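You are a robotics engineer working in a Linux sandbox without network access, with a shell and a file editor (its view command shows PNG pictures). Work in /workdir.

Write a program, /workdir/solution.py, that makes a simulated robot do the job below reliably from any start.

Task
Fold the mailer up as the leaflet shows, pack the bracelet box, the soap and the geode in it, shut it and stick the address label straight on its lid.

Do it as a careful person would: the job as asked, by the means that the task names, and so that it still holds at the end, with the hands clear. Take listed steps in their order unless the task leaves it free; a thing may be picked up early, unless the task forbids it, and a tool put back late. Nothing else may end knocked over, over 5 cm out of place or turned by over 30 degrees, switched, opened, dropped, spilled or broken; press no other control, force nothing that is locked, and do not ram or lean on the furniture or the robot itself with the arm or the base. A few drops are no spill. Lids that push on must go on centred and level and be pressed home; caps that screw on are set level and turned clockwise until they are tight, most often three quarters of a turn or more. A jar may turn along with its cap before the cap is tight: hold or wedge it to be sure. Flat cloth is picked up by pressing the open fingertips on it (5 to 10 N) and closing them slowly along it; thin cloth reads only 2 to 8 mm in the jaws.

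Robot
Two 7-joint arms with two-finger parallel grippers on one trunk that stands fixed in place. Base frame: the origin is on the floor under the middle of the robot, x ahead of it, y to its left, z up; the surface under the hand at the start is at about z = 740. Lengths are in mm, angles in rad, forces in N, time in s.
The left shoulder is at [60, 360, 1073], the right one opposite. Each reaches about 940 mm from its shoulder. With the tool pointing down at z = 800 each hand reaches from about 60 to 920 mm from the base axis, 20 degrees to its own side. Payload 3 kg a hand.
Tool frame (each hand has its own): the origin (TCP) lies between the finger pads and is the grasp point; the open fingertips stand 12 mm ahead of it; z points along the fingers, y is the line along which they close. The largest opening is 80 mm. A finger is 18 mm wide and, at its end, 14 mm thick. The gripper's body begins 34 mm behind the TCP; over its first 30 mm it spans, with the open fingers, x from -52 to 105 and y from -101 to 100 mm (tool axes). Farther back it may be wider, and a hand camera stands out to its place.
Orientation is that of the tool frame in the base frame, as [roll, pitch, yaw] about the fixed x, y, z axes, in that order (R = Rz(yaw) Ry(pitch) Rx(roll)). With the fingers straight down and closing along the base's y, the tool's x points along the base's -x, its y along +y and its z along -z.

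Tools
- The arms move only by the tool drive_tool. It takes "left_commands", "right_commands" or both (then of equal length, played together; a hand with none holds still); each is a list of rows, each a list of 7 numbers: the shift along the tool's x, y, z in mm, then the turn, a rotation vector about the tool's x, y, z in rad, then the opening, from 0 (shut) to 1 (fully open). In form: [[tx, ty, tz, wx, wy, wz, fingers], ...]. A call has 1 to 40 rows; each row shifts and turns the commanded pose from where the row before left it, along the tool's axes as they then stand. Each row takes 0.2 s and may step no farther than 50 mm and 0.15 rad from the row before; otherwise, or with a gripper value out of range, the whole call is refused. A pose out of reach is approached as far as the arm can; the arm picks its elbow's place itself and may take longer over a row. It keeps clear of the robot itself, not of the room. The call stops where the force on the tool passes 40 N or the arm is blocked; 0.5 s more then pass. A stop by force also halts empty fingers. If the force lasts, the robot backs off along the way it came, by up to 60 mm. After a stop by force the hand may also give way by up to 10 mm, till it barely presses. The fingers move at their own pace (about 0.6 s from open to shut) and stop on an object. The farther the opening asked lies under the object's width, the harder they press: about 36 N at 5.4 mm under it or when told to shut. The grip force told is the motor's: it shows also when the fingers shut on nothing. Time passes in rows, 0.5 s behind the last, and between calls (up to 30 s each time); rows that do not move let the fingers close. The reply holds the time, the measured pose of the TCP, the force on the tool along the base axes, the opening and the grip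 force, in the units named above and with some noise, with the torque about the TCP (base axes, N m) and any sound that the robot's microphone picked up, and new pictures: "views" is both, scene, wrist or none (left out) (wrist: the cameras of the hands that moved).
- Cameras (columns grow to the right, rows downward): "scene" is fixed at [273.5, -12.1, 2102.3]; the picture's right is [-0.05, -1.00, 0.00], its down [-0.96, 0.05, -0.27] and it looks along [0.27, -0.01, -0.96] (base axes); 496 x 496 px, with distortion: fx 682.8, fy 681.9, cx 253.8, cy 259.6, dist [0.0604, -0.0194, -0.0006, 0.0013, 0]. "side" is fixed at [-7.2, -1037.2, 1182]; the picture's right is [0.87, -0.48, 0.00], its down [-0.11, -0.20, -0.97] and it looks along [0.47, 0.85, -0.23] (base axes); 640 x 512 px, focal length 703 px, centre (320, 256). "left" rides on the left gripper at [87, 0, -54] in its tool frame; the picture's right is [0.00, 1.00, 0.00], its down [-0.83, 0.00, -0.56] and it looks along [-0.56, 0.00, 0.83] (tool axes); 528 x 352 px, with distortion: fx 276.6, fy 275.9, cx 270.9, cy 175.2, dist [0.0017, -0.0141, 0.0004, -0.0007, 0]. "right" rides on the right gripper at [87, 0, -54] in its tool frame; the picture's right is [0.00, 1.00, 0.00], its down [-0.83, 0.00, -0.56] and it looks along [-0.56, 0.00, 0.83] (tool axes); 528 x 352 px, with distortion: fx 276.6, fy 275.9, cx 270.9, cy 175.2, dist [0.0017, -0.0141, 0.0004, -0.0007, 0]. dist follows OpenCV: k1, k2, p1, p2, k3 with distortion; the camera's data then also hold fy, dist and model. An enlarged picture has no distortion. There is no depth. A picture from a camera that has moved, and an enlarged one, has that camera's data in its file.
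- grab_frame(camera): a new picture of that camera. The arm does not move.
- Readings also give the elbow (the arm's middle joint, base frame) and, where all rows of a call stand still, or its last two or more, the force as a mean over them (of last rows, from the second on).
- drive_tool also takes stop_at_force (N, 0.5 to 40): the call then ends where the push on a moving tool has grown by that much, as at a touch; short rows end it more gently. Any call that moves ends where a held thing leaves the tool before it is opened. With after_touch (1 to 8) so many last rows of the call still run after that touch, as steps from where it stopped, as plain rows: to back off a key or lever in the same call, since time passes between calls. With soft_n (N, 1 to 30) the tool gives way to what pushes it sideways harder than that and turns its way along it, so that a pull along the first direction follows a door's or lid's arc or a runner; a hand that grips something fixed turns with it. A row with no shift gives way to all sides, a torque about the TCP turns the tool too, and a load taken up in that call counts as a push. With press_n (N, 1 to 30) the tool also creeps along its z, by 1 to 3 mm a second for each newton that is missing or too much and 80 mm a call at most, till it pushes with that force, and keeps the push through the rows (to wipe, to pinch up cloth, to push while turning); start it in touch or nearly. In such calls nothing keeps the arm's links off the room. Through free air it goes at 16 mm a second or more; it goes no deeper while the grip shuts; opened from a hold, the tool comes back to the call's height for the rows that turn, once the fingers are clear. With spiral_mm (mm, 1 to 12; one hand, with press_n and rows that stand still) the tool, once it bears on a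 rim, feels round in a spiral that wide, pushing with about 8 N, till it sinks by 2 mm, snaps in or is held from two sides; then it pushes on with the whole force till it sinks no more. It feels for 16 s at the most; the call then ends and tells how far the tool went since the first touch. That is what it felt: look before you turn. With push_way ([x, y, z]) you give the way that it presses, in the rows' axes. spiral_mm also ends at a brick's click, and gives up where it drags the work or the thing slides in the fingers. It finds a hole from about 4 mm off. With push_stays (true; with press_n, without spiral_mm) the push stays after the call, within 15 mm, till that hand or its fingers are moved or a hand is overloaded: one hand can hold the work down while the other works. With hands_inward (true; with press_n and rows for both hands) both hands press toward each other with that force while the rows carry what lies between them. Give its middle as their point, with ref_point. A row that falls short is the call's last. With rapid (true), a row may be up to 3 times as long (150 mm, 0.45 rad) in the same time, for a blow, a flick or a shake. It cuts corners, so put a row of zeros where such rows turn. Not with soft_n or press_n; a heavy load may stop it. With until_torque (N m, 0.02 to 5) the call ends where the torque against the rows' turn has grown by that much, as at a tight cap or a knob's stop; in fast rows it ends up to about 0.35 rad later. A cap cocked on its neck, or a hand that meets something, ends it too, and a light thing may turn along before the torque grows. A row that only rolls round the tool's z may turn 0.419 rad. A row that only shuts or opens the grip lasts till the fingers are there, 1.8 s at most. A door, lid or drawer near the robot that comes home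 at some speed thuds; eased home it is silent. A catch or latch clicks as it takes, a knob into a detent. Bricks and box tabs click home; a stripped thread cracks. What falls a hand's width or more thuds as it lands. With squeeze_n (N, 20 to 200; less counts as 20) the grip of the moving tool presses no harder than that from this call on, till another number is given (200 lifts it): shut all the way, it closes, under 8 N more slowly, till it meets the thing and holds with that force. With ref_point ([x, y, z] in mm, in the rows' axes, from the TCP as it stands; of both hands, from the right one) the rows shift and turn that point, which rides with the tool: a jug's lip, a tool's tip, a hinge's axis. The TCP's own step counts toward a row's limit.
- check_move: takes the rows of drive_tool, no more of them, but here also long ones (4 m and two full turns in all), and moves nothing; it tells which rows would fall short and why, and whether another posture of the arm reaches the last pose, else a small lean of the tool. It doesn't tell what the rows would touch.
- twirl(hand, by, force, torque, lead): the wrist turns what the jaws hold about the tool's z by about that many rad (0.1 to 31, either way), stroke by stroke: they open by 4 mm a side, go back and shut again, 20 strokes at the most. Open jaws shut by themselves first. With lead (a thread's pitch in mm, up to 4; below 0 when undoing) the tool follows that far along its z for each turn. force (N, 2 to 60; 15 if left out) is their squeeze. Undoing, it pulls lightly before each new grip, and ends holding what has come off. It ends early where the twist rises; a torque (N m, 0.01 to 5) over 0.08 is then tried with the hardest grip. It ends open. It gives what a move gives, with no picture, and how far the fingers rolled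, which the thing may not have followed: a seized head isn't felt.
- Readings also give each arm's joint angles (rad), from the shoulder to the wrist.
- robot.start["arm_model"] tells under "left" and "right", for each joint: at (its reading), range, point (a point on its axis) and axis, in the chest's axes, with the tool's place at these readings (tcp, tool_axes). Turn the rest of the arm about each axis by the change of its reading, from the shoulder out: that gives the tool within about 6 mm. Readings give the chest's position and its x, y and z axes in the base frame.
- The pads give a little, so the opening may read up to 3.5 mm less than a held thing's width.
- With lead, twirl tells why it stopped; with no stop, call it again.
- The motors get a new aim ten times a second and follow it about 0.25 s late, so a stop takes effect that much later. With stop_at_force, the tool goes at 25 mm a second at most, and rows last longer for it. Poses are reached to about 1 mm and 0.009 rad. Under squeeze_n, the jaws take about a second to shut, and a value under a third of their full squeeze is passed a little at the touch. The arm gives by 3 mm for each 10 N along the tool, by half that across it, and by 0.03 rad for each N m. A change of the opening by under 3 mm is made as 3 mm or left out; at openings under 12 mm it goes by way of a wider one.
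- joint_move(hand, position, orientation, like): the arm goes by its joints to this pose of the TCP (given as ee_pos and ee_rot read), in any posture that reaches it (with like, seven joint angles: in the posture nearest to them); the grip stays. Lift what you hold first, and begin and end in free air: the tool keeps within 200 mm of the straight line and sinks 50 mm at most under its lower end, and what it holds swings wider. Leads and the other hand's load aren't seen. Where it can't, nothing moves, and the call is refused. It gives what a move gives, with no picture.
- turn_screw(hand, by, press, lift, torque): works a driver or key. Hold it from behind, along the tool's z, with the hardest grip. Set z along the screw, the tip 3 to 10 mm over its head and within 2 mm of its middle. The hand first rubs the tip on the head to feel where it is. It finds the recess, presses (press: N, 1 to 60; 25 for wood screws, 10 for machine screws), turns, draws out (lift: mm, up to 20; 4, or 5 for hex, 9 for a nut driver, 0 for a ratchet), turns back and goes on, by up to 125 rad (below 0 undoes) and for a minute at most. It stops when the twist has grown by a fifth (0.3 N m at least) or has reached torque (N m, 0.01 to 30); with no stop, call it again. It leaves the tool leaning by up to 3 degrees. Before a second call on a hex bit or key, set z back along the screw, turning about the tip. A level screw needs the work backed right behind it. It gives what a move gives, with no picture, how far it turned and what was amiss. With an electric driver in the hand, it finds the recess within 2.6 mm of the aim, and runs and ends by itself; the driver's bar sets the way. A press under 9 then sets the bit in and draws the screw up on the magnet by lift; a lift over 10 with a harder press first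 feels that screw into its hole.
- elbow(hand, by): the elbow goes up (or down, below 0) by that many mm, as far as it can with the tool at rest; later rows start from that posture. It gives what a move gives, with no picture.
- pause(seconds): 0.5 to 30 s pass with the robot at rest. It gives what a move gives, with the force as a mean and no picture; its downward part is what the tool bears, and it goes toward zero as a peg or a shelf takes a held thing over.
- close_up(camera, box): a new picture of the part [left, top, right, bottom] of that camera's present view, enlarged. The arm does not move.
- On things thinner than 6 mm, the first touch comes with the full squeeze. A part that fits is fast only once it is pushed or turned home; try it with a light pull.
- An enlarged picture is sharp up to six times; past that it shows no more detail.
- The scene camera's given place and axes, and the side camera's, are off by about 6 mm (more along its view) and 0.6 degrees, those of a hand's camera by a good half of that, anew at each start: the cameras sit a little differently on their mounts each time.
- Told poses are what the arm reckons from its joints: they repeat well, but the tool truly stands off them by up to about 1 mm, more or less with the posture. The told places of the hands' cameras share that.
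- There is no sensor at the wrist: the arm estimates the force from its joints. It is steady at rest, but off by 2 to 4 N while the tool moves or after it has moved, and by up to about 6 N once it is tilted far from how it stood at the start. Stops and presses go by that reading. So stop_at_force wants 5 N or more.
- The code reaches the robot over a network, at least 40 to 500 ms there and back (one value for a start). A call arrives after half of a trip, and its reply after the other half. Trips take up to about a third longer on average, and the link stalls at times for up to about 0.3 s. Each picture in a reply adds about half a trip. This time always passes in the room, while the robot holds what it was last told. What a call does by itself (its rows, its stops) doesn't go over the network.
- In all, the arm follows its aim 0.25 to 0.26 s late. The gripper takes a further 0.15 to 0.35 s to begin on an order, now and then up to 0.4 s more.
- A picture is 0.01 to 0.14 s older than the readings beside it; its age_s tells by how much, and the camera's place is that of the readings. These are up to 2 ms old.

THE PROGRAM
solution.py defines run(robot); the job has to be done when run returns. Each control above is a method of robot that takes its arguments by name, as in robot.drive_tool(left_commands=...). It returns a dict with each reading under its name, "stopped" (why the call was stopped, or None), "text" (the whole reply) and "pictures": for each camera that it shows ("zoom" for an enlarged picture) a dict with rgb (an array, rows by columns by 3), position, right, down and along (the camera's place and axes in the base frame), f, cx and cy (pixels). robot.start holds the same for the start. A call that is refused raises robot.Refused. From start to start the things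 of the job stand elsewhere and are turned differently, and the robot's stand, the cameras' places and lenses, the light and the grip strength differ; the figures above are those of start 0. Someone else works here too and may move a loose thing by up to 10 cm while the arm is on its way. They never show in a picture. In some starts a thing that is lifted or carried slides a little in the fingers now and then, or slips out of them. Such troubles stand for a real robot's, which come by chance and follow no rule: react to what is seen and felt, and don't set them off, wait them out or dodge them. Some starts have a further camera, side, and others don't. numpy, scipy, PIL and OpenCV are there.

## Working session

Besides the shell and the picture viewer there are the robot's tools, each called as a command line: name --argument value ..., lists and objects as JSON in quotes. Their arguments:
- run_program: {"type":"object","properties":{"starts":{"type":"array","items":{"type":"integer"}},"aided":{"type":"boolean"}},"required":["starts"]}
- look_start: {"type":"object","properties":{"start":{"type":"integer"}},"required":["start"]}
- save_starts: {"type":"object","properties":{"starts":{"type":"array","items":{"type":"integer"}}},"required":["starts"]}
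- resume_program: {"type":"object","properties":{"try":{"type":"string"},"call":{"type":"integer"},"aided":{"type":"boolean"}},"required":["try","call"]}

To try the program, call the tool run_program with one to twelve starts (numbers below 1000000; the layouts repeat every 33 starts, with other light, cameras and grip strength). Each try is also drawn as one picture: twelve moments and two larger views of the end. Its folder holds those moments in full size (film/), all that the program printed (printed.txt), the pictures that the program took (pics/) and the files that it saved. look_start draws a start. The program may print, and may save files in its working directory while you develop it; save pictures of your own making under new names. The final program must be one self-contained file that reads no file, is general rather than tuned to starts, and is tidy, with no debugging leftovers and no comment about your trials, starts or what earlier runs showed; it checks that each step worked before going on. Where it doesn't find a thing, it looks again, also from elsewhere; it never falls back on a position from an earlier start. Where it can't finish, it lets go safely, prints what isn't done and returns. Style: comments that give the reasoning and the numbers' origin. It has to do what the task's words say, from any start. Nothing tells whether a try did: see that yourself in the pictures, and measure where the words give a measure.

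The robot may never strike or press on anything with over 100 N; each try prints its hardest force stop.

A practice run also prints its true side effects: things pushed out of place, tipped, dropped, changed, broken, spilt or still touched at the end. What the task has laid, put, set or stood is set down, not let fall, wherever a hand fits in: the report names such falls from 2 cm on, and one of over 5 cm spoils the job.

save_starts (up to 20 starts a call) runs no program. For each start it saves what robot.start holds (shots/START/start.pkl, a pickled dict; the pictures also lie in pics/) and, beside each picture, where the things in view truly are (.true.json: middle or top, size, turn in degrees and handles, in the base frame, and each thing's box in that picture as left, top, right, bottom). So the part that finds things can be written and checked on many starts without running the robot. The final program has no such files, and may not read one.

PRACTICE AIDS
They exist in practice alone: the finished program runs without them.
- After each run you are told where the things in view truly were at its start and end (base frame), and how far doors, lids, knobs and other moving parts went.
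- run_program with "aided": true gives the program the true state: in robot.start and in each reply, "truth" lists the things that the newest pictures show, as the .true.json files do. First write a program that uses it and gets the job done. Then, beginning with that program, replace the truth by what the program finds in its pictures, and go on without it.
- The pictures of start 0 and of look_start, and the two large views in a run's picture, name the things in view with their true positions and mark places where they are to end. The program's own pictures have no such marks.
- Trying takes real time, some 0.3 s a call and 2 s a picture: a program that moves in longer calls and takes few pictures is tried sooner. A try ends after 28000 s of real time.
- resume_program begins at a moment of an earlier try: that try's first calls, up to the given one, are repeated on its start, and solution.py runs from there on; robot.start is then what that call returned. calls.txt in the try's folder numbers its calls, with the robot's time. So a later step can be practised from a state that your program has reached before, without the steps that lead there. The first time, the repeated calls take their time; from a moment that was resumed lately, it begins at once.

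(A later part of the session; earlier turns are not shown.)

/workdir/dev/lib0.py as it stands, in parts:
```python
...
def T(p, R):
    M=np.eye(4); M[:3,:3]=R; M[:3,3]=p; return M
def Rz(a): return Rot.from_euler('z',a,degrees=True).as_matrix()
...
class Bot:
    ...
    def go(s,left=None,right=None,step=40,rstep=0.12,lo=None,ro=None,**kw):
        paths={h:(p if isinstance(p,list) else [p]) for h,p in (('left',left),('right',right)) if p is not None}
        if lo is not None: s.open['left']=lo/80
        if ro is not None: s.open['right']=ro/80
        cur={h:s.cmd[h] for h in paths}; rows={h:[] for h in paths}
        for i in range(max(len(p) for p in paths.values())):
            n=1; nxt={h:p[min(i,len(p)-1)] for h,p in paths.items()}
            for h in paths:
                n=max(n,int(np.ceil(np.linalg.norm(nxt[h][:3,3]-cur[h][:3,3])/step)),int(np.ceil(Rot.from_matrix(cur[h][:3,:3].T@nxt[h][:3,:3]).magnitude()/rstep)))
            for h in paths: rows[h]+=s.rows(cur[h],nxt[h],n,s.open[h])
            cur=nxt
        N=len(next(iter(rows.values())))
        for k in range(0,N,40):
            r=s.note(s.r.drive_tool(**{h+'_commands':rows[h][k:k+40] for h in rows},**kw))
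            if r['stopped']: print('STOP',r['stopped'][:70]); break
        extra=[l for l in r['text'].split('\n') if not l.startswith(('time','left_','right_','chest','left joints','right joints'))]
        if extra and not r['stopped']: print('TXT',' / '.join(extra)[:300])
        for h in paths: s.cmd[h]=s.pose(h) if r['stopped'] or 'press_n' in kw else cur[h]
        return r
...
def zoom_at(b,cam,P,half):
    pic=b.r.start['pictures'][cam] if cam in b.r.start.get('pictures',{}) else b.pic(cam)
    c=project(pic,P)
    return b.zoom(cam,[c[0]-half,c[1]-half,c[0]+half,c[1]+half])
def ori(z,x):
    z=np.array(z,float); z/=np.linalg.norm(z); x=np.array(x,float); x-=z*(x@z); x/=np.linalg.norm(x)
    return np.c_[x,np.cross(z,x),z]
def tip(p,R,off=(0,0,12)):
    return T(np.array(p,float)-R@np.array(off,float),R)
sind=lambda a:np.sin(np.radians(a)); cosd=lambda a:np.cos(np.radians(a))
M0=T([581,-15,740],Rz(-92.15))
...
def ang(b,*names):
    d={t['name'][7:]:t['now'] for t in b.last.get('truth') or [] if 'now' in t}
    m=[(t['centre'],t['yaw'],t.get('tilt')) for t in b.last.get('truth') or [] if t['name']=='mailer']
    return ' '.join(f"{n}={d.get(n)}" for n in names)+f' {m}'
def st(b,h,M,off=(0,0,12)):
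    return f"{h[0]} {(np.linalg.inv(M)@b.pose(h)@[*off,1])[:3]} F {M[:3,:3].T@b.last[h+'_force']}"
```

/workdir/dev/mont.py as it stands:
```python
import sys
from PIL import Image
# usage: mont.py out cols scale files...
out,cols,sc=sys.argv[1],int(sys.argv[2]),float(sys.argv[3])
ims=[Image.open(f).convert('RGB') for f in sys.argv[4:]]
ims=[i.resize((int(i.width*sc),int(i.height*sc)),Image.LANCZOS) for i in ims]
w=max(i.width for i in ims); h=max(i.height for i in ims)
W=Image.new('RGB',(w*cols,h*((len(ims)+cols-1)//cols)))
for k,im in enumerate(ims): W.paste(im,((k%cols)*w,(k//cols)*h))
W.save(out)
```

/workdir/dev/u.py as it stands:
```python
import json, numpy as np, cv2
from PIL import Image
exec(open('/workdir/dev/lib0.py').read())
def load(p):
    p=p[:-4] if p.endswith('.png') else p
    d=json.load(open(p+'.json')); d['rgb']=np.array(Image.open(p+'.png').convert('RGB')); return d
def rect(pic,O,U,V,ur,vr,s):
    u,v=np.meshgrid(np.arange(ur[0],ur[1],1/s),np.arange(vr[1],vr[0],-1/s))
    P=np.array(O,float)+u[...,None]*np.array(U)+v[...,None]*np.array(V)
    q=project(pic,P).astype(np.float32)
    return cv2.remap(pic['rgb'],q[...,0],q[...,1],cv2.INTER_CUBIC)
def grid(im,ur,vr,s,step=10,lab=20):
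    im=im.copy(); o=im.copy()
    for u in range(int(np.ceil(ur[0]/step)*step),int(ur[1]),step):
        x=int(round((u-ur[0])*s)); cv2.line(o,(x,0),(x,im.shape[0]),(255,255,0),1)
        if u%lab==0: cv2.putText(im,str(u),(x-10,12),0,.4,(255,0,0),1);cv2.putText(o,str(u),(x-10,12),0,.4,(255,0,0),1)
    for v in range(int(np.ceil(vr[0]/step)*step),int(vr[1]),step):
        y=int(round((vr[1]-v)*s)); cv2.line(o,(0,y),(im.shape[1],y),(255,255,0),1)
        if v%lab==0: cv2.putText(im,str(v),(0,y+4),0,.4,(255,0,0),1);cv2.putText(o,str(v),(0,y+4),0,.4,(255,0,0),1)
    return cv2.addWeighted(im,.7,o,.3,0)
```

```bash
cd /workdir; cat > dev/e2.py <<'E'
def run(robot):
    b=Bot(robot); M=M0
    RL=ori([0.45,0,-1],[-1,0,0]); RR=ori([-0.1,0,-1],[1,0,0])
    b.go(left=M@tip([-30,90,60],RL),right=M@tip([70,-135,60],RR),lo=80,ro=0)
    b.go(left=M@tip([-30,90,12],RL),right=M@tip([70,-128,10],RR))
    b.go(left=M@tip([-30,90,-4],RL),step=3); print(st(b,'left',M))
    b.go(right=M@tip([70,-128,0],RR),step=3); print(st(b,'right',M))
    b.go(right=M@tip([70,-121,0],RR),step=3); print(st(b,'right',M))
    def arc(a,r=54): return M@tip([70,-121+54-r*cosd(a)+a*0.12,r*sind(a)],RR)
    def rep(t):
        zoom_at(b,'side',[510,-60,770],60); print(t,st(b,'right',M),ang(b,'front wall','right front ear'))
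    b.go(right=[arc(a) for a in (4,8,12,16,20,25,30)],step=5); rep(30)
    for v,z in ((-102,27),(-95,27),(-85,27),(-75,27),(-68,27),(-90,27),(-110,27),(-70,35),(-52,35),(-90,35),(-50,35),(-35,30),(-20,25),(-90,35)):
        b.go(right=M@tip([70,v,z],RR),step=8); rep(v)
    robot.pause(seconds=10); rep('10s')
    robot.pause(seconds=30); rep('40s')
E
cat dev/lib0.py dev/e2.py > solution.py
```

```text
(no output)
```

run_program --starts '[0]' --aided true

```text
start 0: the program ran to its end; ended at 75 s after 39 calls; force stops 1, the hardest at 40 N; side effects: mailer lid is still touched; picture: runs/009_start0/film.png
truly, at the start (base frame, mm): mailer middle [581.0, -15.0, 741.0], turned -92.0 degrees; bracelet box middle [807.0, 230.0, 749.0], turned -89.0 degrees; mailer inside top [585.0, -15.0, 743.0], turned -92.0 degrees; soap middle [740.0, 326.0, 749.0], turned 148.0 degrees; geode middle [561.0, 294.0, 749.0], turned -91.0 degrees; address label middle [613.0, -336.0, 815.0], turned -92.0 degrees; mailer right back ear middle [659.0, -131.0, 741.0], turned to 0.0 degrees (shut 90.0, open 0.0); mailer right inner wall middle [575.0, -202.0, 741.0], turned to 0.0 degrees (shut 90.0, open 0.0); mailer right wall top middle [576.0, -170.0, 741.0], turned to 0.0 degrees (shut 90.0, open 0.0); label feeder middle [673.0, -338.0, 777.0], turned -92.0 degrees; mailer right outer wall middle [577.0, -138.0, 741.0], turned to -0.0 degrees (shut 90.0, open 0.0); mailer right lid wing middle [743.0, -124.0, 741.0], turned to 0.0 degrees (shut 90.0, open 0.0); mailer left inner wall middle [587.0, 171.0, 741.0], turned to 0.0 degrees (shut 90.0, open 0.0); mailer right front ear middle [496.0, -126.0, 741.0], turned to -0.0 degrees (shut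 90.0, open 0.0); mailer left wall top middle [586.0, 140.0, 741.0], turned to 0.0 degrees (shut 90.0, open 0.0); mailer back wall middle [665.0, -18.0, 741.0], turned to -0.0 degrees (shut 90.0, open 0.0)
truly, at the end (base frame, mm): mailer middle [604.0, -11.0, 742.0], turned -86.0 degrees; bracelet box middle [807.0, 230.0, 749.0], turned -89.0 degrees; mailer inside top [608.0, -10.0, 743.0], turned -86.0 degrees; soap middle [740.0, 326.0, 749.0], turned 148.0 degrees; geode middle [561.0, 294.0, 749.0], turned -91.0 degrees; address label middle [613.0, -336.0, 815.0], turned -92.0 degrees; mailer back wall middle [687.0, -5.0, 742.0], turned to -0.0 degrees (shut 90.0, open 0.0); mailer right front ear middle [531.0, -130.0, 744.0], turned to 0.0 degrees (shut 90.0, open 0.0); mailer front wall middle [522.0, -16.0, 744.0], turned to 4.7 degrees (shut 90.0, open 0.0); mailer left back ear middle [678.0, 108.0, 742.0], turned to 0.2 degrees (shut 90.0, open 0.0); mailer lid middle [768.0, 1.0, 741.0], turned to 0.0 degrees (shut 90.0, open 0.0); mailer left lid wing middle [762.0, 104.0, 742.0], turned to 0.1 degrees (shut 90.0, open 0.0); mailer left outer wall middle [596.0, 112.0, 742.0], turned to 0.3 degrees (shut 90.0, open 0.0); mailer right outer wall middle [612.0, -133.0, 742.0], turned to 0.3 degrees (shut 90.0, open 0.0); mailer right back ear middle [693.0, -118.0, 742.0], turned to 0.2 degrees (shut 90.0, open 0.0); mailer left wall top middle [594.0, 144.0, 742.0], turned to -0.0 degrees (shut 90.0, open 0.0)
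truly, parts that move: mailer right back ear turns from 90 (shut) to 0 (open) degrees: 0 at the start, 0 to 0.2 on the way, 0.2 at the end; mailer right inner wall turns from 90 (shut) to 0 (open) degrees: 0 at the start, 0 to 0 on the way, 0 at the end; mailer right wall top turns from 90 (shut) to 0 (open) degrees: 0 at the start, 0 to 0 on the way, 0 at the end; mailer right outer wall turns from 90 (shut) to 0 (open) degrees: -0 at the start, -0 to 0.9 on the way, 0.3 at the end; mailer right lid wing turns from 90 (shut) to 0 (open) degrees: 0 at the start, 0 to 0.2 on the way, 0.2 at the end; mailer left inner wall turns from 90 (shut) to 0 (open) degrees: 0 at the start, 0 to 0 on the way, 0 at the end; mailer right front ear turns from 90 (shut) to 0 (open) degrees: -0 at the start, -0 to -0 on the way, 0 at the end; mailer left wall top turns from 90 (shut) to 0 (open) degrees: 0 at the start, 0 to 0 on the way, -0 at the end
4.5] F [  6.  -11.9  -0.4] front wall=9.6 right front ear=0.0 [([587.0, -16.0, 746.0], -91.0, 5)]
-102 r [  73.8 -107.6   23.6] F [  9.2 -15.1   0.5] front wall=11.7 right front ear=0.0 [([592.0, -15.0, 745.0], -89.0, 4)]
-95 r [  74.3 -100.2   23.2] F [ 11.4 -14.8   1.5] front wall=14.1 right front ear=0.0 [([596.0, -12.0, 744.0], -87.0, 3)]
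STOP stopped in row 2 (left hand): the force on the tool passed its limit a
-85 r [ 74.  -93.7  23.9] F [-0.3  0.2 -0.3] front wall=4.7 right front ear=0.0 [([603.0, -10.0, 742.0], -86.0, 0)]
TXT stops so far: 1, the hardest at 40 N
-75 r [ 70.3 -75.9  26.7] F [-0.3 -0.7 -0.9] front wall=4.7 right front ear=0.0 [([604.0, -10.0, 742.0], -86.0, 0)]
TXT stops so far: 1, the hardest at 40 N
-68 r [ 70.2 -69.2  27.8] F [ 0.7 -1.  -0.8] front wall=4.7 right front ear=0.0 [([604.0, -11.0, 742.0], -86.0, 0)]
TXT stops so far: 1, the hardest at 40 N
-90 r [ 70.2 -90.6  28. ] F [-0.8 -0.3 -1.1] front wall=4.7 right front ear=0.0 [([604.0, -11.0, 742.0], -86.0, 0)]
TXT stops so far: 1, the hardest at 40 N
-110 r [  70.5 -111.2   27.9] F [ 0.9 -0.2  0. ] front wall=4.7 right front ear=0.0 [([604.0, -11.0, 742.0], -86.0, 0)]
TXT stops so far: 1, the hardest at 40 N
-70 r [ 70.3 -70.   35.8] F [-0.3  0.6 -0.1] front wall=4.7 right front ear=0.0 [([604.0, -11.0, 742.0], -86.0, 0)]
TXT stops so far: 1, the hardest at 40 N
-52 r [ 70.4 -53.   35.2] F [ 0.2 -0.2 -0.5] front wall=4.7 right front ear=0.0 [([604.0, -11.0, 742.0], -86.0, 0)]
TXT stops so far: 1, the hardest at 40 N
-90 r [ 70.4 -90.7  35.7] F [-0.3 -0.1  0.1] front wall=4.7 right front ear=0.0 [([604.0, -11.0, 742.0], -86.0, 0)]
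TXT stops so far: 1, the hardest at 40 N
-50 r [ 70.9 -50.5  34.9] F [ 0.1 -0.5 -0.2] front wall=4.7 right front ear=0.0 [([604.0, -11.0, 742.0], -86.0, 0)]
TXT stops so far: 1, the hardest at 40 N
-35 r [ 70.8 -35.2  30. ] F [-0.2 -0.3 -1. ] front wall=4.7 right front ear=0.0 [([604.0, -11.0, 742.0], -86.0, 0)]
TXT stops so far: 1, the hardest at 40 N
-20 r [ 70.8 -19.9  25.1] F [ 0.6  0.2 -1.3] front wall=4.7 right front ear=0.0 [([604.0, -11.0, 742.0], -86.0, 0)]
TXT stops so far: 1, the hardest at 40 N
-90 r [ 70.6 -90.3  35.8] F [ 0.7  0.3 -0.4] front wall=4.7 right front ear=0.0 [([604.0, -11.0, 742.0], -86.0, 0)]
10s r [ 70.6 -90.3  35.8] F [ 0.7  0.3 -0.4] front wall=4.7 right front ear=0.0 [([604.0, -11.0, 742.0], -86.0, 0)]
40s r [ 70.6 -90.3  35.8] F [ 0.7  0.3 -0.4] front wall=4.7 right front ear=0.0 [([604.0, -11.0, 742.0], -86.0, 0)]
```

```bash
cd /workdir; R=runs/009_start0; head -5 $R/printed.txt | cut -c1-200; python3 dev/mont.py pics/m.png 2 0.8 $(ls $R/pics/*zoom.png | head -4)
```

```text
l [-29.4  90.3   7.1] F [-2.8 -7.5 21.9]
r [  70.5 -128.1    0.8] F [ 0.7 -0.6  1.5]
r [  70.6 -123.5    0.9] F [ 3.1 -6.6  3.8]
30 r [  72.1 -114.8   24.5] F [  6.  -11.9  -0.4] front wall=9.6 right front ear=0.0 [([587.0, -16.0, 746.0], -91.0, 5)]
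-102 r [  73.8 -107.6   23.6] F [  9.2 -15.1   0.5] front wall=11.7 right front ear=0.0 [([592.0, -15.0, 745.0], -89.0, 4)]
```

View /workdir/pics/m.png

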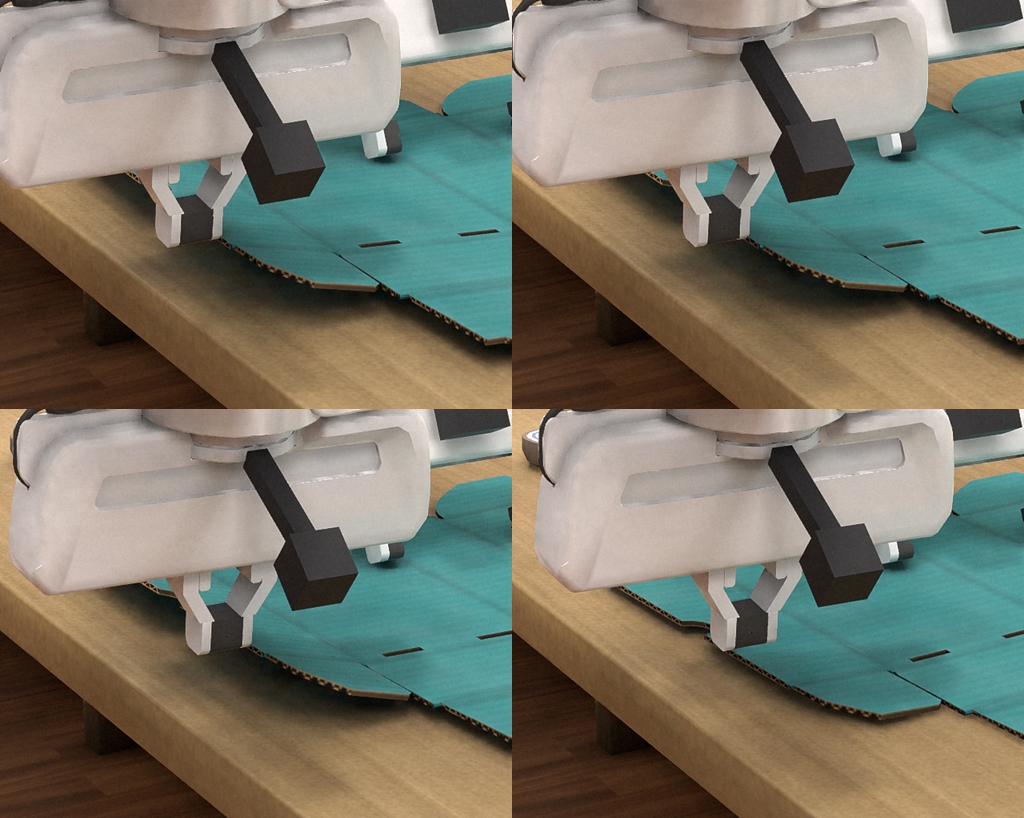

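```bash
cd /workdir; sed -i "s/not l.startswith(('time',/not l.startswith(('stops so far','time',/" dev/lib0.py; cat > dev/e2.py <<'E'
def run(robot):
    b=Bot(robot); M=M0
    RL=ori([0.25,0,-1],[-1,0,0]); RR=ori([-0.1,0,-1],[1,0,0])
    b.go(left=M@tip([-45,3,60],RL),right=M@tip([70,-135,60],RR),lo=78,ro=0)
    b.go(left=M@tip([-45,3,12],RL),right=M@tip([70,-128,10],RR))
    b.go(left=M@tip([-45,3,-3],RL),step=3); print(st(b,'left',M))
    b.go(right=M@tip([70,-128,0],RR),step=3)
    b.go(right=M@tip([70,-121.5,0],RR),step=3); print(st(b,'right',M))
    def arc(a,r=57): return M@tip([70,-121.5+r-r*cosd(a)+a*0.05,r*sind(a)],RR)
    def rep(t):
        zoom_at(b,'side',[510,-60,770],60); print(t,st(b,'right',M),ang(b,'front wall'))
    b.go(right=[arc(a) for a in (4,8,12,16,20,25,30)],step=5); rep(30)
    b.go(right=[arc(a) for a in (35,40)],step=5); rep(40)
    b.go(right=M@tip([70,-128,37],RR),step=8); rep('free')
    b.go(right=M@tip([70,-128,5],RR),step=8)
    b.go(left=[M@tip([-45,3,12],RL),M@tip([-45,85,12],RL)]); b.go(left=M@tip([-45,85,-3],RL),step=3)
    for v,z in ((-105,12),(-90,22),(-78,27),(-110,27),(-69,30),(-110,30),(-58,35),(-110,35),(-50,35),(-40,35),(-100,35)):
        b.go(right=M@tip([70,v,z],RR),step=8); rep(v)
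    robot.pause(seconds=10); rep('10s')
    robot.pause(seconds=30); rep('40s')
E
cat dev/lib0.py dev/e2.py > solution.py
```

```text
(no output)
```

run_program --starts '[0]' --aided true

```text
start 0: the program ran to its end; ended at 81 s after 40 calls; force stops 1, the hardest at 40 N; side effects: mailer is still touched; picture: runs/010_start0/film.png
truly, at the start (base frame, mm): mailer middle [581.0, -15.0, 741.0], turned -92.0 degrees; bracelet box middle [807.0, 230.0, 749.0], turned -89.0 degrees; mailer inside top [585.0, -15.0, 743.0], turned -92.0 degrees; soap middle [740.0, 326.0, 749.0], turned 148.0 degrees; geode middle [561.0, 294.0, 749.0], turned -91.0 degrees; address label middle [613.0, -336.0, 815.0], turned -92.0 degrees; mailer right back ear middle [659.0, -131.0, 741.0], turned to 0.0 degrees (shut 90.0, open 0.0); mailer right inner wall middle [575.0, -202.0, 741.0], turned to 0.0 degrees (shut 90.0, open 0.0); mailer right wall top middle [576.0, -170.0, 741.0], turned to 0.0 degrees (shut 90.0, open 0.0); label feeder middle [673.0, -338.0, 777.0], turned -92.0 degrees; mailer right outer wall middle [577.0, -138.0, 741.0], turned to -0.0 degrees (shut 90.0, open 0.0); mailer right lid wing middle [743.0, -124.0, 741.0], turned to 0.0 degrees (shut 90.0, open 0.0); mailer left inner wall middle [587.0, 171.0, 741.0], turned to 0.0 degrees (shut 90.0, open 0.0); mailer right front ear middle [496.0, -126.0, 741.0], turned to -0.0 degrees (shut 90.0, open 0.0); mailer left wall top middle [586.0, 140.0, 741.0], turned to 0.0 degrees (shut 90.0, open 0.0); mailer back wall middle [665.0, -18.0, 741.0], turned to -0.0 degrees (shut 90.0, open 0.0)
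truly, at the end (base frame, mm): mailer middle [588.0, -15.0, 741.0], turned -91.0 degrees; bracelet box middle [807.0, 230.0, 749.0], turned -89.0 degrees; mailer inside top [592.0, -15.0, 743.0], turned -91.0 degrees; soap middle [740.0, 326.0, 749.0], turned 148.0 degrees; geode middle [561.0, 294.0, 749.0], turned -91.0 degrees; address label middle [613.0, -336.0, 815.0], turned -92.0 degrees; mailer back wall middle [671.0, -16.0, 741.0], turned to -0.0 degrees (shut 90.0, open 0.0); mailer right front ear middle [504.0, -127.0, 742.0], turned to 0.0 degrees (shut 90.0, open 0.0); mailer left back ear middle [671.0, 97.0, 742.0], turned to 0.0 degrees (shut 90.0, open 0.0); mailer front wall middle [505.0, -13.0, 741.0], turned to -0.0 degrees (shut 90.0, open 0.0); mailer lid middle [752.0, -18.0, 741.0], turned to 0.0 degrees (shut 90.0, open 0.0); mailer left lid wing middle [755.0, 85.0, 742.0], turned to 0.0 degrees (shut 90.0, open 0.0); mailer left outer wall middle [590.0, 108.0, 741.0], turned to -0.0 degrees (shut 90.0, open 0.0); mailer right outer wall middle [585.0, -137.0, 742.0], turned to 0.0 degrees (shut 90.0, open 0.0); mailer left wall top middle [591.0, 140.0, 741.0], turned to 0.0 degrees (shut 90.0, open 0.0); mailer right wall top middle [584.0, -170.0, 742.0], turned to -0.0 degrees (shut 90.0, open 0.0)
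truly, parts that move: mailer right back ear turns from 90 (shut) to 0 (open) degrees: 0 at the start, 0 to 0 on the way, 0 at the end; mailer right inner wall turns from 90 (shut) to 0 (open) degrees: 0 at the start, 0 to 0 on the way, -0 at the end; mailer right wall top turns from 90 (shut) to 0 (open) degrees: 0 at the start, 0 to 0 on the way, -0 at the end; mailer right outer wall turns from 90 (shut) to 0 (open) degrees: -0 at the start, -0 to -0 on the way, 0 at the end; mailer right lid wing turns from 90 (shut) to 0 (open) degrees: 0 at the start, 0 to 0 on the way, 0 at the end; mailer left inner wall turns from 90 (shut) to 0 (open) degrees: 0 at the start, 0 to 0 on the way, 0 at the end; mailer right front ear turns from 90 (shut) to 0 (open) degrees: -0 at the start, -0 to -0 on the way, 0 at the end; mailer left wall top turns from 90 (shut) to 0 (open) degrees: 0 at the start, 0 to 0 on the way, 0 at the end
l [-44.3   3.4   5.6] F [-3.  -3.2 18.8]
STOP stopped in row 3 (right hand): the force on the tool passed its limit 
r [  70.5 -125.2    1. ] F [ 0.3 -0.9  1.3]
30 r [  69.5 -111.8   28.8] F [ 0.4 -1.4 -0.3] front wall=0.0 [([587.0, -15.0, 742.0], -91.0, 0)]
40 r [  69.8 -105.5   36.2] F [ 0.6 -0.6 -1.1] front wall=0.0 [([587.0, -15.0, 742.0], -91.0, 0)]
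free r [  70.  -128.2   36.5] F [ 0.2 -0.2 -1.4] front wall=0.0 [([587.0, -15.0, 742.0], -91.0, 0)]
-105 r [  69.9 -104.7   11.6] F [-0.2 -0.6 -0.7] front wall=0.0 [([587.0, -15.0, 741.0], -91.0, 0)]
-90 r [ 69.7 -89.3  22. ] F [-0.3 -0.6 -0.8] front wall=0.0 [([587.0, -15.0, 741.0], -91.0, 0)]
-78 r [ 70.  -77.8  26.6] F [-0.7 -1.3 -0.8] front wall=0.0 [([587.0, -15.0, 741.0], -91.0, 0)]
-110 r [  69.7 -109.8   26.2] F [-0.   0.3 -0.3] front wall=0.0 [([587.0, -15.0, 741.0], -91.0, 0)]
-69 r [ 70.2 -68.8  29.2] F [ 1.5 -2.  -0.1] front wall=0.0 [([587.0, -15.0, 741.0], -91.0, 0)]
-110 r [  70.2 -110.1   29.7] F [ 1.2 -0.9 -0.7] front wall=0.0 [([587.0, -15.0, 741.0], -91.0, 0)]
-58 r [ 70.  -57.7  34.3] F [ 0.6 -0.3 -0.2] front wall=0.0 [([587.0, -15.0, 741.0], -91.0, 0)]
-110 r [  69.8 -109.4   34.6] F [ 1.8 -0.1 -0.9] front wall=0.0 [([587.0, -15.0, 741.0], -91.0, 0)]
-50 r [ 70.1 -50.1  34.1] F [ 0.1 -0.8 -1.8] front wall=0.0 [([587.0, -15.0, 741.0], -91.0, 0)]
-40 r [ 70.  -40.2  34.2] F [ 1.1 -0.8  0. ] front wall=0.0 [([587.0, -15.0, 741.0], -91.0, 0)]
-100 r [ 69.6 -99.4  34.6] F [-0.2 -0.3 -1.4] front wall=0.0 [([588.0, -15.0, 741.0], -91.0, 0)]
10s r [ 69.6 -99.4  34.6] F [-0.2 -0.3 -1.4] front wall=0.0 [([588.0, -15.0, 741.0], -91.0, 0)]
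40s r [ 69.6 -99.4  34.6] F [-0.2 -0.3 -1.4] front wall=-0.0 [([588.0, -15.0, 741.0], -91.0, 0)]
```

```bash
cd /workdir
cat > dev/e2.py <<'E'
def run(robot):
    b=Bot(robot); M=M0
    RL=ori([0.25,0,-1],[-1,0,0]); RR=ori([0,0,-1],[1,0,0])
    b.go(left=M@tip([-45,3,60],RL),right=M@tip([70,-135,60],RR),lo=78,ro=0)
    b.go(left=M@tip([-45,3,12],RL),right=M@tip([70,-128,10],RR))
    b.go(left=M@tip([-45,3,-3],RL),step=2); print(st(b,'left',M))
    b.go(right=M@tip([70,-128,0.3],RR),step=2)
    zoom_at(b,'side',[470,-80,750],30); print(ang(b))
    v=-126
    while v<-115:
        b.go(right=M@tip([70,v,0.3],RR)); print(v,st(b,'right',M))
        if (M[:3,:3].T@b.last['right_force'])[1]<-4: break
        v+=1
    def arc(a,r=57): return M@tip([70,v+r-r*cosd(a)+a*0.05,r*sind(a)],RR)
    def rep(t):
        zoom_at(b,'side',[510,-60,770],60); print(t,st(b,'right',M),ang(b,'front wall'))
    b.go(right=[arc(a) for a in (2,4,8,12,16,20,25,30)],step=5); rep(30)
    b.go(right=[arc(a) for a in (35,40)],step=5); rep(40)
    b.go(right=M@tip([70,-128,37],RR),step=8); rep('free')
    b.go(right=M@tip([70,-128,5],RR),step=8)
    b.go(left=[M@tip([-45,3,12],RL),M@tip([-45,85,12],RL)]); b.go(left=M@tip([-45,85,-3],RL),step=3)
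    for v,z in ((-105,12),(-90,22),(-78,27),(-110,27),(-69,30),(-110,30),(-58,35),(-110,35),(-50,35),(-40,35),(-100,35)):
        b.go(right=M@tip([70,v,z],RR),step=8); rep(v)
    robot.pause(seconds=30); rep('30s')
E
cat dev/lib0.py dev/e2.py > solution.py
```

```text
(no output)
```

run_program --starts '[0]' --aided true

```text
start 0: the program ran to its end; ended at 76 s after 45 calls; force stops 0; side effects: mailer is still touched; mailer lid is still touched; picture: runs/011_start0/film.png
truly, at the start (base frame, mm): mailer middle [581.0, -15.0, 741.0], turned -92.0 degrees; bracelet box middle [807.0, 230.0, 749.0], turned -89.0 degrees; mailer inside top [585.0, -15.0, 743.0], turned -92.0 degrees; soap middle [740.0, 326.0, 749.0], turned 148.0 degrees; geode middle [561.0, 294.0, 749.0], turned -91.0 degrees; address label middle [613.0, -336.0, 815.0], turned -92.0 degrees; mailer right back ear middle [659.0, -131.0, 741.0], turned to 0.0 degrees (shut 90.0, open 0.0); mailer right inner wall middle [575.0, -202.0, 741.0], turned to 0.0 degrees (shut 90.0, open 0.0); mailer right wall top middle [576.0, -170.0, 741.0], turned to 0.0 degrees (shut 90.0, open 0.0); label feeder middle [673.0, -338.0, 777.0], turned -92.0 degrees; mailer right outer wall middle [577.0, -138.0, 741.0], turned to -0.0 degrees (shut 90.0, open 0.0); mailer right lid wing middle [743.0, -124.0, 741.0], turned to 0.0 degrees (shut 90.0, open 0.0); mailer left inner wall middle [587.0, 171.0, 741.0], turned to 0.0 degrees (shut 90.0, open 0.0); mailer right front ear middle [496.0, -126.0, 741.0], turned to -0.0 degrees (shut 90.0, open 0.0); mailer left wall top middle [586.0, 140.0, 741.0], turned to 0.0 degrees (shut 90.0, open 0.0); mailer back wall middle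 [665.0, -18.0, 741.0], turned to -0.0 degrees (shut 90.0, open 0.0)
truly, at the end (base frame, mm): mailer middle [585.0, -15.0, 741.0], turned -91.0 degrees; bracelet box middle [807.0, 230.0, 749.0], turned -89.0 degrees; mailer inside top [589.0, -16.0, 743.0], turned -91.0 degrees; soap middle [740.0, 326.0, 749.0], turned 148.0 degrees; geode middle [561.0, 294.0, 749.0], turned -91.0 degrees; address label middle [613.0, -336.0, 815.0], turned -92.0 degrees; mailer back wall middle [668.0, -17.0, 741.0], turned to -0.0 degrees (shut 90.0, open 0.0); mailer left back ear middle [669.0, 96.0, 742.0], turned to 0.0 degrees (shut 90.0, open 0.0); mailer right front ear middle [501.0, -127.0, 742.0], turned to 0.0 degrees (shut 90.0, open 0.0); mailer front wall middle [502.0, -14.0, 742.0], turned to 0.0 degrees (shut 90.0, open 0.0); mailer lid middle [749.0, -19.0, 741.0], turned to 0.0 degrees (shut 90.0, open 0.0); mailer left lid wing middle [752.0, 84.0, 742.0], turned to 0.0 degrees (shut 90.0, open 0.0); mailer left outer wall middle [588.0, 107.0, 742.0], turned to 0.0 degrees (shut 90.0, open 0.0); mailer right outer wall middle [582.0, -138.0, 742.0], turned to 0.0 degrees (shut 90.0, open 0.0); mailer left wall top middle [588.0, 139.0, 742.0], turned to -0.0 degrees (shut 90.0, open 0.0); mailer right wall top middle [582.0, -170.0, 742.0], turned to -0.0 degrees (shut 90.0, open 0.0)
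truly, parts that move: mailer right back ear turns from 90 (shut) to 0 (open) degrees: 0 at the start, 0 to 0 on the way, 0 at the end; mailer right inner wall turns from 90 (shut) to 0 (open) degrees: 0 at the start, 0 to 0 on the way, -0 at the end; mailer right wall top turns from 90 (shut) to 0 (open) degrees: 0 at the start, 0 to 0 on the way, -0 at the end; mailer right outer wall turns from 90 (shut) to 0 (open) degrees: -0 at the start, -0 to -0 on the way, 0 at the end; mailer right lid wing turns from 90 (shut) to 0 (open) degrees: 0 at the start, 0 to 0 on the way, 0 at the end; mailer left inner wall turns from 90 (shut) to 0 (open) degrees: 0 at the start, 0 to 0 on the way, -0 at the end; mailer right front ear turns from 90 (shut) to 0 (open) degrees: -0 at the start, -0 to -0 on the way, 0 at the end; mailer left wall top turns from 90 (shut) to 0 (open) degrees: 0 at the start, 0 to 0 on the way, -0 at the end
l [-44.7   3.5   5.6] F [-2.3 -6.1 19.7]
 [([582.0, -15.0, 741.0], -92.0, 0)]
-126 r [  70.6 -126.6    1.5] F [ 0.3 -0.5  0.4]
-125 r [  70.7 -125.6    1.2] F [-0.4 -0.  -0.2]
-124 r [  70.7 -124.8    0.7] F [-0.7 -1.6 -0.6]
-123 r [  70.8 -124.4    0.8] F [-0.4 -2.6 -0.4]
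-122 r [  70.9 -123.5    1.1] F [ 2.2 -3.5  0.5]
-121 r [  71.1 -122.9    0.8] F [ 1.  -3.4  0.6]
-120 r [  71.2 -122.7    0.6] F [ 2.9 -4.9  0.8]
30 r [  69.9 -111.1   29. ] F [ 0.1 -0.3 -0.6] front wall=0.0 [([585.0, -15.0, 741.0], -91.0, 0)]
40 r [  70.5 -104.6   38. ] F [0.3 0.  0.2] front wall=0.0 [([585.0, -15.0, 741.0], -91.0, 0)]
free r [  70.2 -128.6   37.6] F [-0.8  0.7 -0.6] front wall=0.0 [([585.0, -15.0, 741.0], -91.0, 0)]
-105 r [  70.3 -105.4   12.6] F [-0.9 -0.3 -0.4] front wall=0.0 [([585.0, -15.0, 741.0], -91.0, 0)]
-90 r [ 70.7 -90.4  23.3] F [-0.   0.4 -0.3] front wall=0.0 [([585.0, -15.0, 741.0], -91.0, 0)]
-78 r [ 70.9 -78.4  27.2] F [ 1.2 -0.5 -0.1] front wall=0.0 [([585.0, -15.0, 741.0], -91.0, 0)]
-110 r [  70.2 -110.1   28.2] F [ 0.5  0.9 -1.2] front wall=0.0 [([585.0, -15.0, 741.0], -91.0, 0)]
-69 r [ 70.4 -69.6  30.8] F [-0.3 -0.1 -0.2] front wall=0.0 [([585.0, -15.0, 741.0], -91.0, 0)]
-110 r [  70.3 -110.6   30.8] F [ 1.1  0.1 -0.6] front wall=0.0 [([585.0, -15.0, 741.0], -91.0, 0)]
-58 r [ 70.8 -58.2  35.1] F [ 1.2 -0.9 -1.1] front wall=0.0 [([585.0, -15.0, 741.0], -91.0, 0)]
-110 r [  70.1 -110.4   35.8] F [ 0.2 -0.2 -1.2] front wall=0.0 [([585.0, -15.0, 741.0], -91.0, 0)]
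-50 r [ 70.6 -50.7  35.9] F [-0.4  0.1  0.1] front wall=0.0 [([585.0, -15.0, 741.0], -91.0, 0)]
-40 r [ 70.6 -40.5  35.8] F [ 0.6 -0.6  0.1] front wall=0.0 [([585.0, -15.0, 741.0], -91.0, 0)]
-100 r [  70.1 -100.4   36. ] F [ 1.   0.4 -0.7] front wall=0.0 [([585.0, -15.0, 741.0], -91.0, 0)]
30s r [  70.1 -100.4   36. ] F [ 1.   0.4 -0.7] front wall=0.0 [([585.0, -15.0, 741.0], -91.0, 0)]
```

```bash
cd /workdir
cat >> dev/lib0.py <<'E'
def truthM(b):
    t=b.truth['mailer']; return T([*t['centre'][:2],740],Rz(t['yaw']))
SH={'outer wall':'o','wall top':'t','inner wall':'i','front wall':'F','back wall':'B','front ear':'fe','back ear':'be','lid wing':'w','lid':'L','left ':'l','right ':'r'}
def look(b,P=None,half=130,cam='scene'):
    zoom_at(b,cam,P if P is not None else b.truth['mailer']['centre'],half)
    d=[]
    for t in b.last.get('truth') or []:
        if 'now' in t:
            n=t['name'][7:]
            for k,v in SH.items(): n=n.replace(k,v)
            if abs(t['now'])>0.4: d.append(f"{n}={t['now']:.0f}")
    m=[(t['centre'],t['yaw'],t.get('tilt')) for t in b.last.get('truth') or [] if t['name']=='mailer']
    return ' '.join(sorted(d))+f' {m}'
E
cat > dev/e3.py <<'E'
def run(robot):
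    b=Bot(robot); M=truthM(b)
    RL=ori([0,0,-1],[-1,0,0]); RR=ori([0,0,-1],[1,0,0])
    def both(pts,**kw): b.go(left=[M@tip([-u,0,z],RL) for u,z in pts],right=[M@tip([u,0,z],RR) for u,z in pts],**kw)
    def rep(t): print(t,st(b,'left',M),st(b,'right',M)[2:],look(b,cam='side',half=150))
    both([(232,60)],lo=0,ro=0); both([(230,8)]); both([(230,0.3)],step=2)
    both([(224,0.3)],step=2); both([(220,0.3)],step=1); rep('sq')
    arc=lambda a:(102+(118-a*0.1)*cosd(a),0.3+120*sind(a))
    both([arc(a) for a in (1,2,4,6,8,10)],step=6); rep(10)
    both([arc(a) for a in (13,16,20)],step=8); rep(20)
    both([arc(a) for a in (25,30,35,40,45)],step=12); rep(45)
    both([(235,85)]); rep('free')
    both([(235,30)])
    for u,z in ((190,50),(150,70),(104,90),(190,90),(85,85),(170,85)):
        both([(u,z)],step=10); rep(u)
    robot.pause(seconds=30); rep('30s')
E
cat dev/lib0.py dev/e3.py > solution.py
```

```text
(no output)
```

run_program --starts '[7]' --aided true

```text
start 7: the program ran to its end; ended at 62 s after 29 calls; force stops 0; side effects: none; picture: runs/012_start7/film.png
truly, at the start (base frame, mm): mailer middle [502.0, -34.0, 741.0], turned -98.0 degrees; bracelet box middle [523.0, 309.0, 749.0], turned 108.0 degrees; mailer inside top [506.0, -35.0, 743.0], turned -98.0 degrees; soap middle [631.0, 192.0, 749.0], turned 11.0 degrees; geode middle [740.0, 96.0, 749.0], turned 101.0 degrees; address label middle [480.0, -433.0, 815.0], turned -118.0 degrees; mailer right back ear middle [568.0, -158.0, 741.0], turned to 0.0 degrees (shut 90.0, open 0.0); mailer right lid wing middle [652.0, -159.0, 741.0], turned to 0.0 degrees (shut 90.0, open 0.0); mailer left inner wall middle [527.0, 151.0, 741.0], turned to 0.0 degrees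 (shut 90.0, open 0.0); mailer left back ear middle [598.0, 67.0, 741.0], turned to 0.0 degrees (shut 90.0, open 0.0); mailer left wall top middle [523.0, 119.0, 741.0], turned to 0.0 degrees (shut 90.0, open 0.0); mailer left lid wing middle [680.0, 46.0, 741.0], turned to 0.0 degrees (shut 90.0, open 0.0); mailer right outer wall middle [486.0, -156.0, 741.0], turned to -0.0 degrees (shut 90.0, open 0.0); mailer right wall top middle [481.0, -188.0, 741.0], turned to 0.0 degrees (shut 90.0, open 0.0); mailer right inner wall middle [477.0, -219.0, 741.0], turned to 0.0 degrees (shut 90.0, open 0.0); mailer left outer wall middle [519.0, 87.0, 741.0], turned to -0.0 degrees (shut 90.0, open 0.0)
truly, at the end (base frame, mm): mailer middle [503.0, -34.0, 742.0], turned -98.0 degrees; bracelet box middle [523.0, 309.0, 749.0], turned 108.0 degrees; mailer inside top [507.0, -34.0, 743.0], turned -98.0 degrees; soap middle [631.0, 192.0, 749.0], turned 11.0 degrees; geode middle [740.0, 96.0, 749.0], turned 101.0 degrees; address label middle [480.0, -433.0, 815.0], turned -118.0 degrees; mailer left inner wall middle [528.0, 151.0, 743.0], turned to 0.7 degrees (shut 90.0, open 0.0); mailer right inner wall middle [477.0, -219.0, 743.0], turned to 1.3 degrees (shut 90.0, open 0.0); mailer left wall top middle [524.0, 120.0, 742.0], turned to 1.0 degrees (shut 90.0, open 0.0); mailer right wall top middle [481.0, -187.0, 742.0], turned to 1.2 degrees (shut 90.0, open 0.0); mailer left outer wall middle [519.0, 88.0, 742.0], turned to 0.5 degrees (shut 90.0, open 0.0); mailer right outer wall middle [486.0, -155.0, 742.0], turned to 0.3 degrees (shut 90.0, open 0.0); mailer right front ear middle [406.0, -135.0, 742.0], turned to 0.0 degrees (shut 90.0, open 0.0); mailer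 left front ear middle [437.0, 90.0, 742.0], turned to 0.0 degrees (shut 90.0, open 0.0); mailer left back ear middle [599.0, 68.0, 742.0], turned to 0.0 degrees (shut 90.0, open 0.0); mailer right back ear middle [568.0, -158.0, 742.0], turned to 0.0 degrees (shut 90.0, open 0.0)
truly, parts that move: mailer right back ear turns from 90 (shut) to 0 (open) degrees: 0 at the start, 0 to 0 on the way, 0 at the end; mailer right lid wing turns from 90 (shut) to 0 (open) degrees: 0 at the start, 0 to 0 on the way, 0 at the end; mailer left inner wall turns from 90 (shut) to 0 (open) degrees: 0 at the start, 0 to 0.7 on the way, 0.7 at the end; mailer left back ear turns from 90 (shut) to 0 (open) degrees: 0 at the start, 0 to 0 on the way, 0 at the end; mailer left wall top turns from 90 (shut) to 0 (open) degrees: 0 at the start, 0 to 1 on the way, 1 at the end; mailer left lid wing turns from 90 (shut) to 0 (open) degrees: 0 at the start, 0 to 0 on the way, 0 at the end; mailer right outer wall turns from 90 (shut) to 0 (open) degrees: -0 at the start, -0 to 0.3 on the way, 0.3 at the end; mailer right wall top turns from 90 (shut) to 0 (open) degrees: 0 at the start, 0 to 1.2 on the way, 1.2 at the end
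sq l [-223.     0.1    0.4] F [-8.8 -0.3  1.4] [222.9   0.3   0.8] F [ 9.5 -1.   0.7]  [([502.0, -34.0, 742.0], -98.0, 0)]
10 l [-217.     0.2   21.3] F [-1.1 -0.5 -0.5] [217.4  -0.   21.3] F [0.1 0.5 0.1] li=1 lo=0 lt=1 ri=1 rt=1 [([503.0, -34.0, 742.0], -98.0, 0)]
20 l [-211.5   -0.5   41.3] F [-1.   1.1  0.3] [211.    0.1  41.8] F [-0.   0.3 -0.6] li=1 lo=0 lt=1 ri=1 rt=1 [([503.0, -34.0, 742.0], -98.0, 0)]
45 l [-182.2    0.2   85.5] F [-0.9  0.8  0.8] [182.6  -0.4  86.3] F [-0.3 -0.3 -0.6] li=1 lo=0 lt=1 ri=1 rt=1 [([503.0, -34.0, 742.0], -98.0, 0)]
free l [-235.3   -0.1   85.3] F [-0.1  1.   0.1] [235.2  -0.4  85.8] F [-0.5  0.9  0.4] li=1 lo=0 lt=1 ri=1 rt=1 [([503.0, -34.0, 742.0], -98.0, 0)]
190 l [-189.6    0.2   50.3] F [0.3 0.7 0.7] [190.2  -0.   50.6] F [-0.2 -0.6  0. ] li=1 lo=0 lt=1 ri=1 rt=1 [([503.0, -34.0, 742.0], -98.0, 0)]
150 l [-150.3   -0.3   70.1] F [-0.8 -0.   0. ] [149.9  -0.6  70.3] F [ 1.4  1.3 -1.1] li=1 lo=0 lt=1 ri=1 rt=1 [([503.0, -34.0, 742.0], -98.0, 0)]
104 l [-104.4   -0.5   90.2] F [-0.7  0.3  1.1] [103.4  -0.3  90.6] F [ 0.8 -0.2 -1. ] li=1 lo=0 lt=1 ri=1 rt=1 [([503.0, -34.0, 742.0], -98.0, 0)]
190 l [-190.7   -0.3   89.5] F [-1.2  0.1 -0.7] [190.4  -0.1  90.5] F [0.3 0.6 0.5] li=1 lo=0 lt=1 ri=1 rt=1 [([503.0, -34.0, 742.0], -98.0, 0)]
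85 l [-85.8  -0.4  84.3] F [0.9 0.7 0.2] [85.5 -0.1 84.6] F [ 0.9 -0.7  0.9] li=1 lo=0 lt=1 ri=1 rt=1 [([503.0, -34.0, 742.0], -98.0, 0)]
170 l [-170.5   -0.2   84.6] F [-0.4  0.6  0.6] [170.3  -0.5  84.7] F [ 0.4 -0.5 -0.5] li=1 lo=0 lt=1 ri=1 rt=1 [([503.0, -34.0, 742.0], -98.0, 0)]
30s l [-170.5   -0.2   84.6] F [-0.4  0.6  0.6] [170.3  -0.5  84.7] F [ 0.4 -0.5 -0.5] li=1 lo=0 lt=1 ri=1 rt=1 [([503.0, -34.0, 742.0], -98.0, 0)]
```

```bash
cd /workdir; cat > dev/e3.py <<'E'
def run(robot):
    b=Bot(robot); M=truthM(b)
    RL=ori([0,0,-1],[0,-1,0]); RR=ori([0,0,-1],[0,-1,0])
    def both(pts,**kw): b.go(left=[M@tip([-u,0,z],RL) for u,z in pts],right=[M@tip([u,0,z],RR) for u,z in pts],**kw)
    def rep(t): print(t,st(b,'left',M),st(b,'right',M)[2:],look(b,cam='side',half=150))
    both([(236,60)],lo=0,ro=0); both([(234,8)]); both([(234,0.3)],step=2)
    both([(228,0.3)],step=2); both([(224,0.3)],step=1); rep('sq')
    both([(223.5,2),(223,5),(222,8)],step=6); rep(8)
    both([(220,14),(217,20)],step=8); rep(20)
    both([(210,30),(202,40)],step=8); rep(40)
    both([(190,55),(175,70)],step=8); rep(70)
    both([(235,70)]); rep('free')
    RL=ori([0,0,-1],[-1,0,0]); RR=ori([0,0,-1],[1,0,0])
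    both([(240,50)]); both([(235,20)])
    for u,z in ((190,30),(150,55),(104,75),(190,75),(85,75),(170,75)):
        both([(u,z)],step=10); rep(u)
    robot.pause(seconds=30); rep('30s')
E
cat dev/lib0.py dev/e3.py > solution.py
```

```text
(no output)
```

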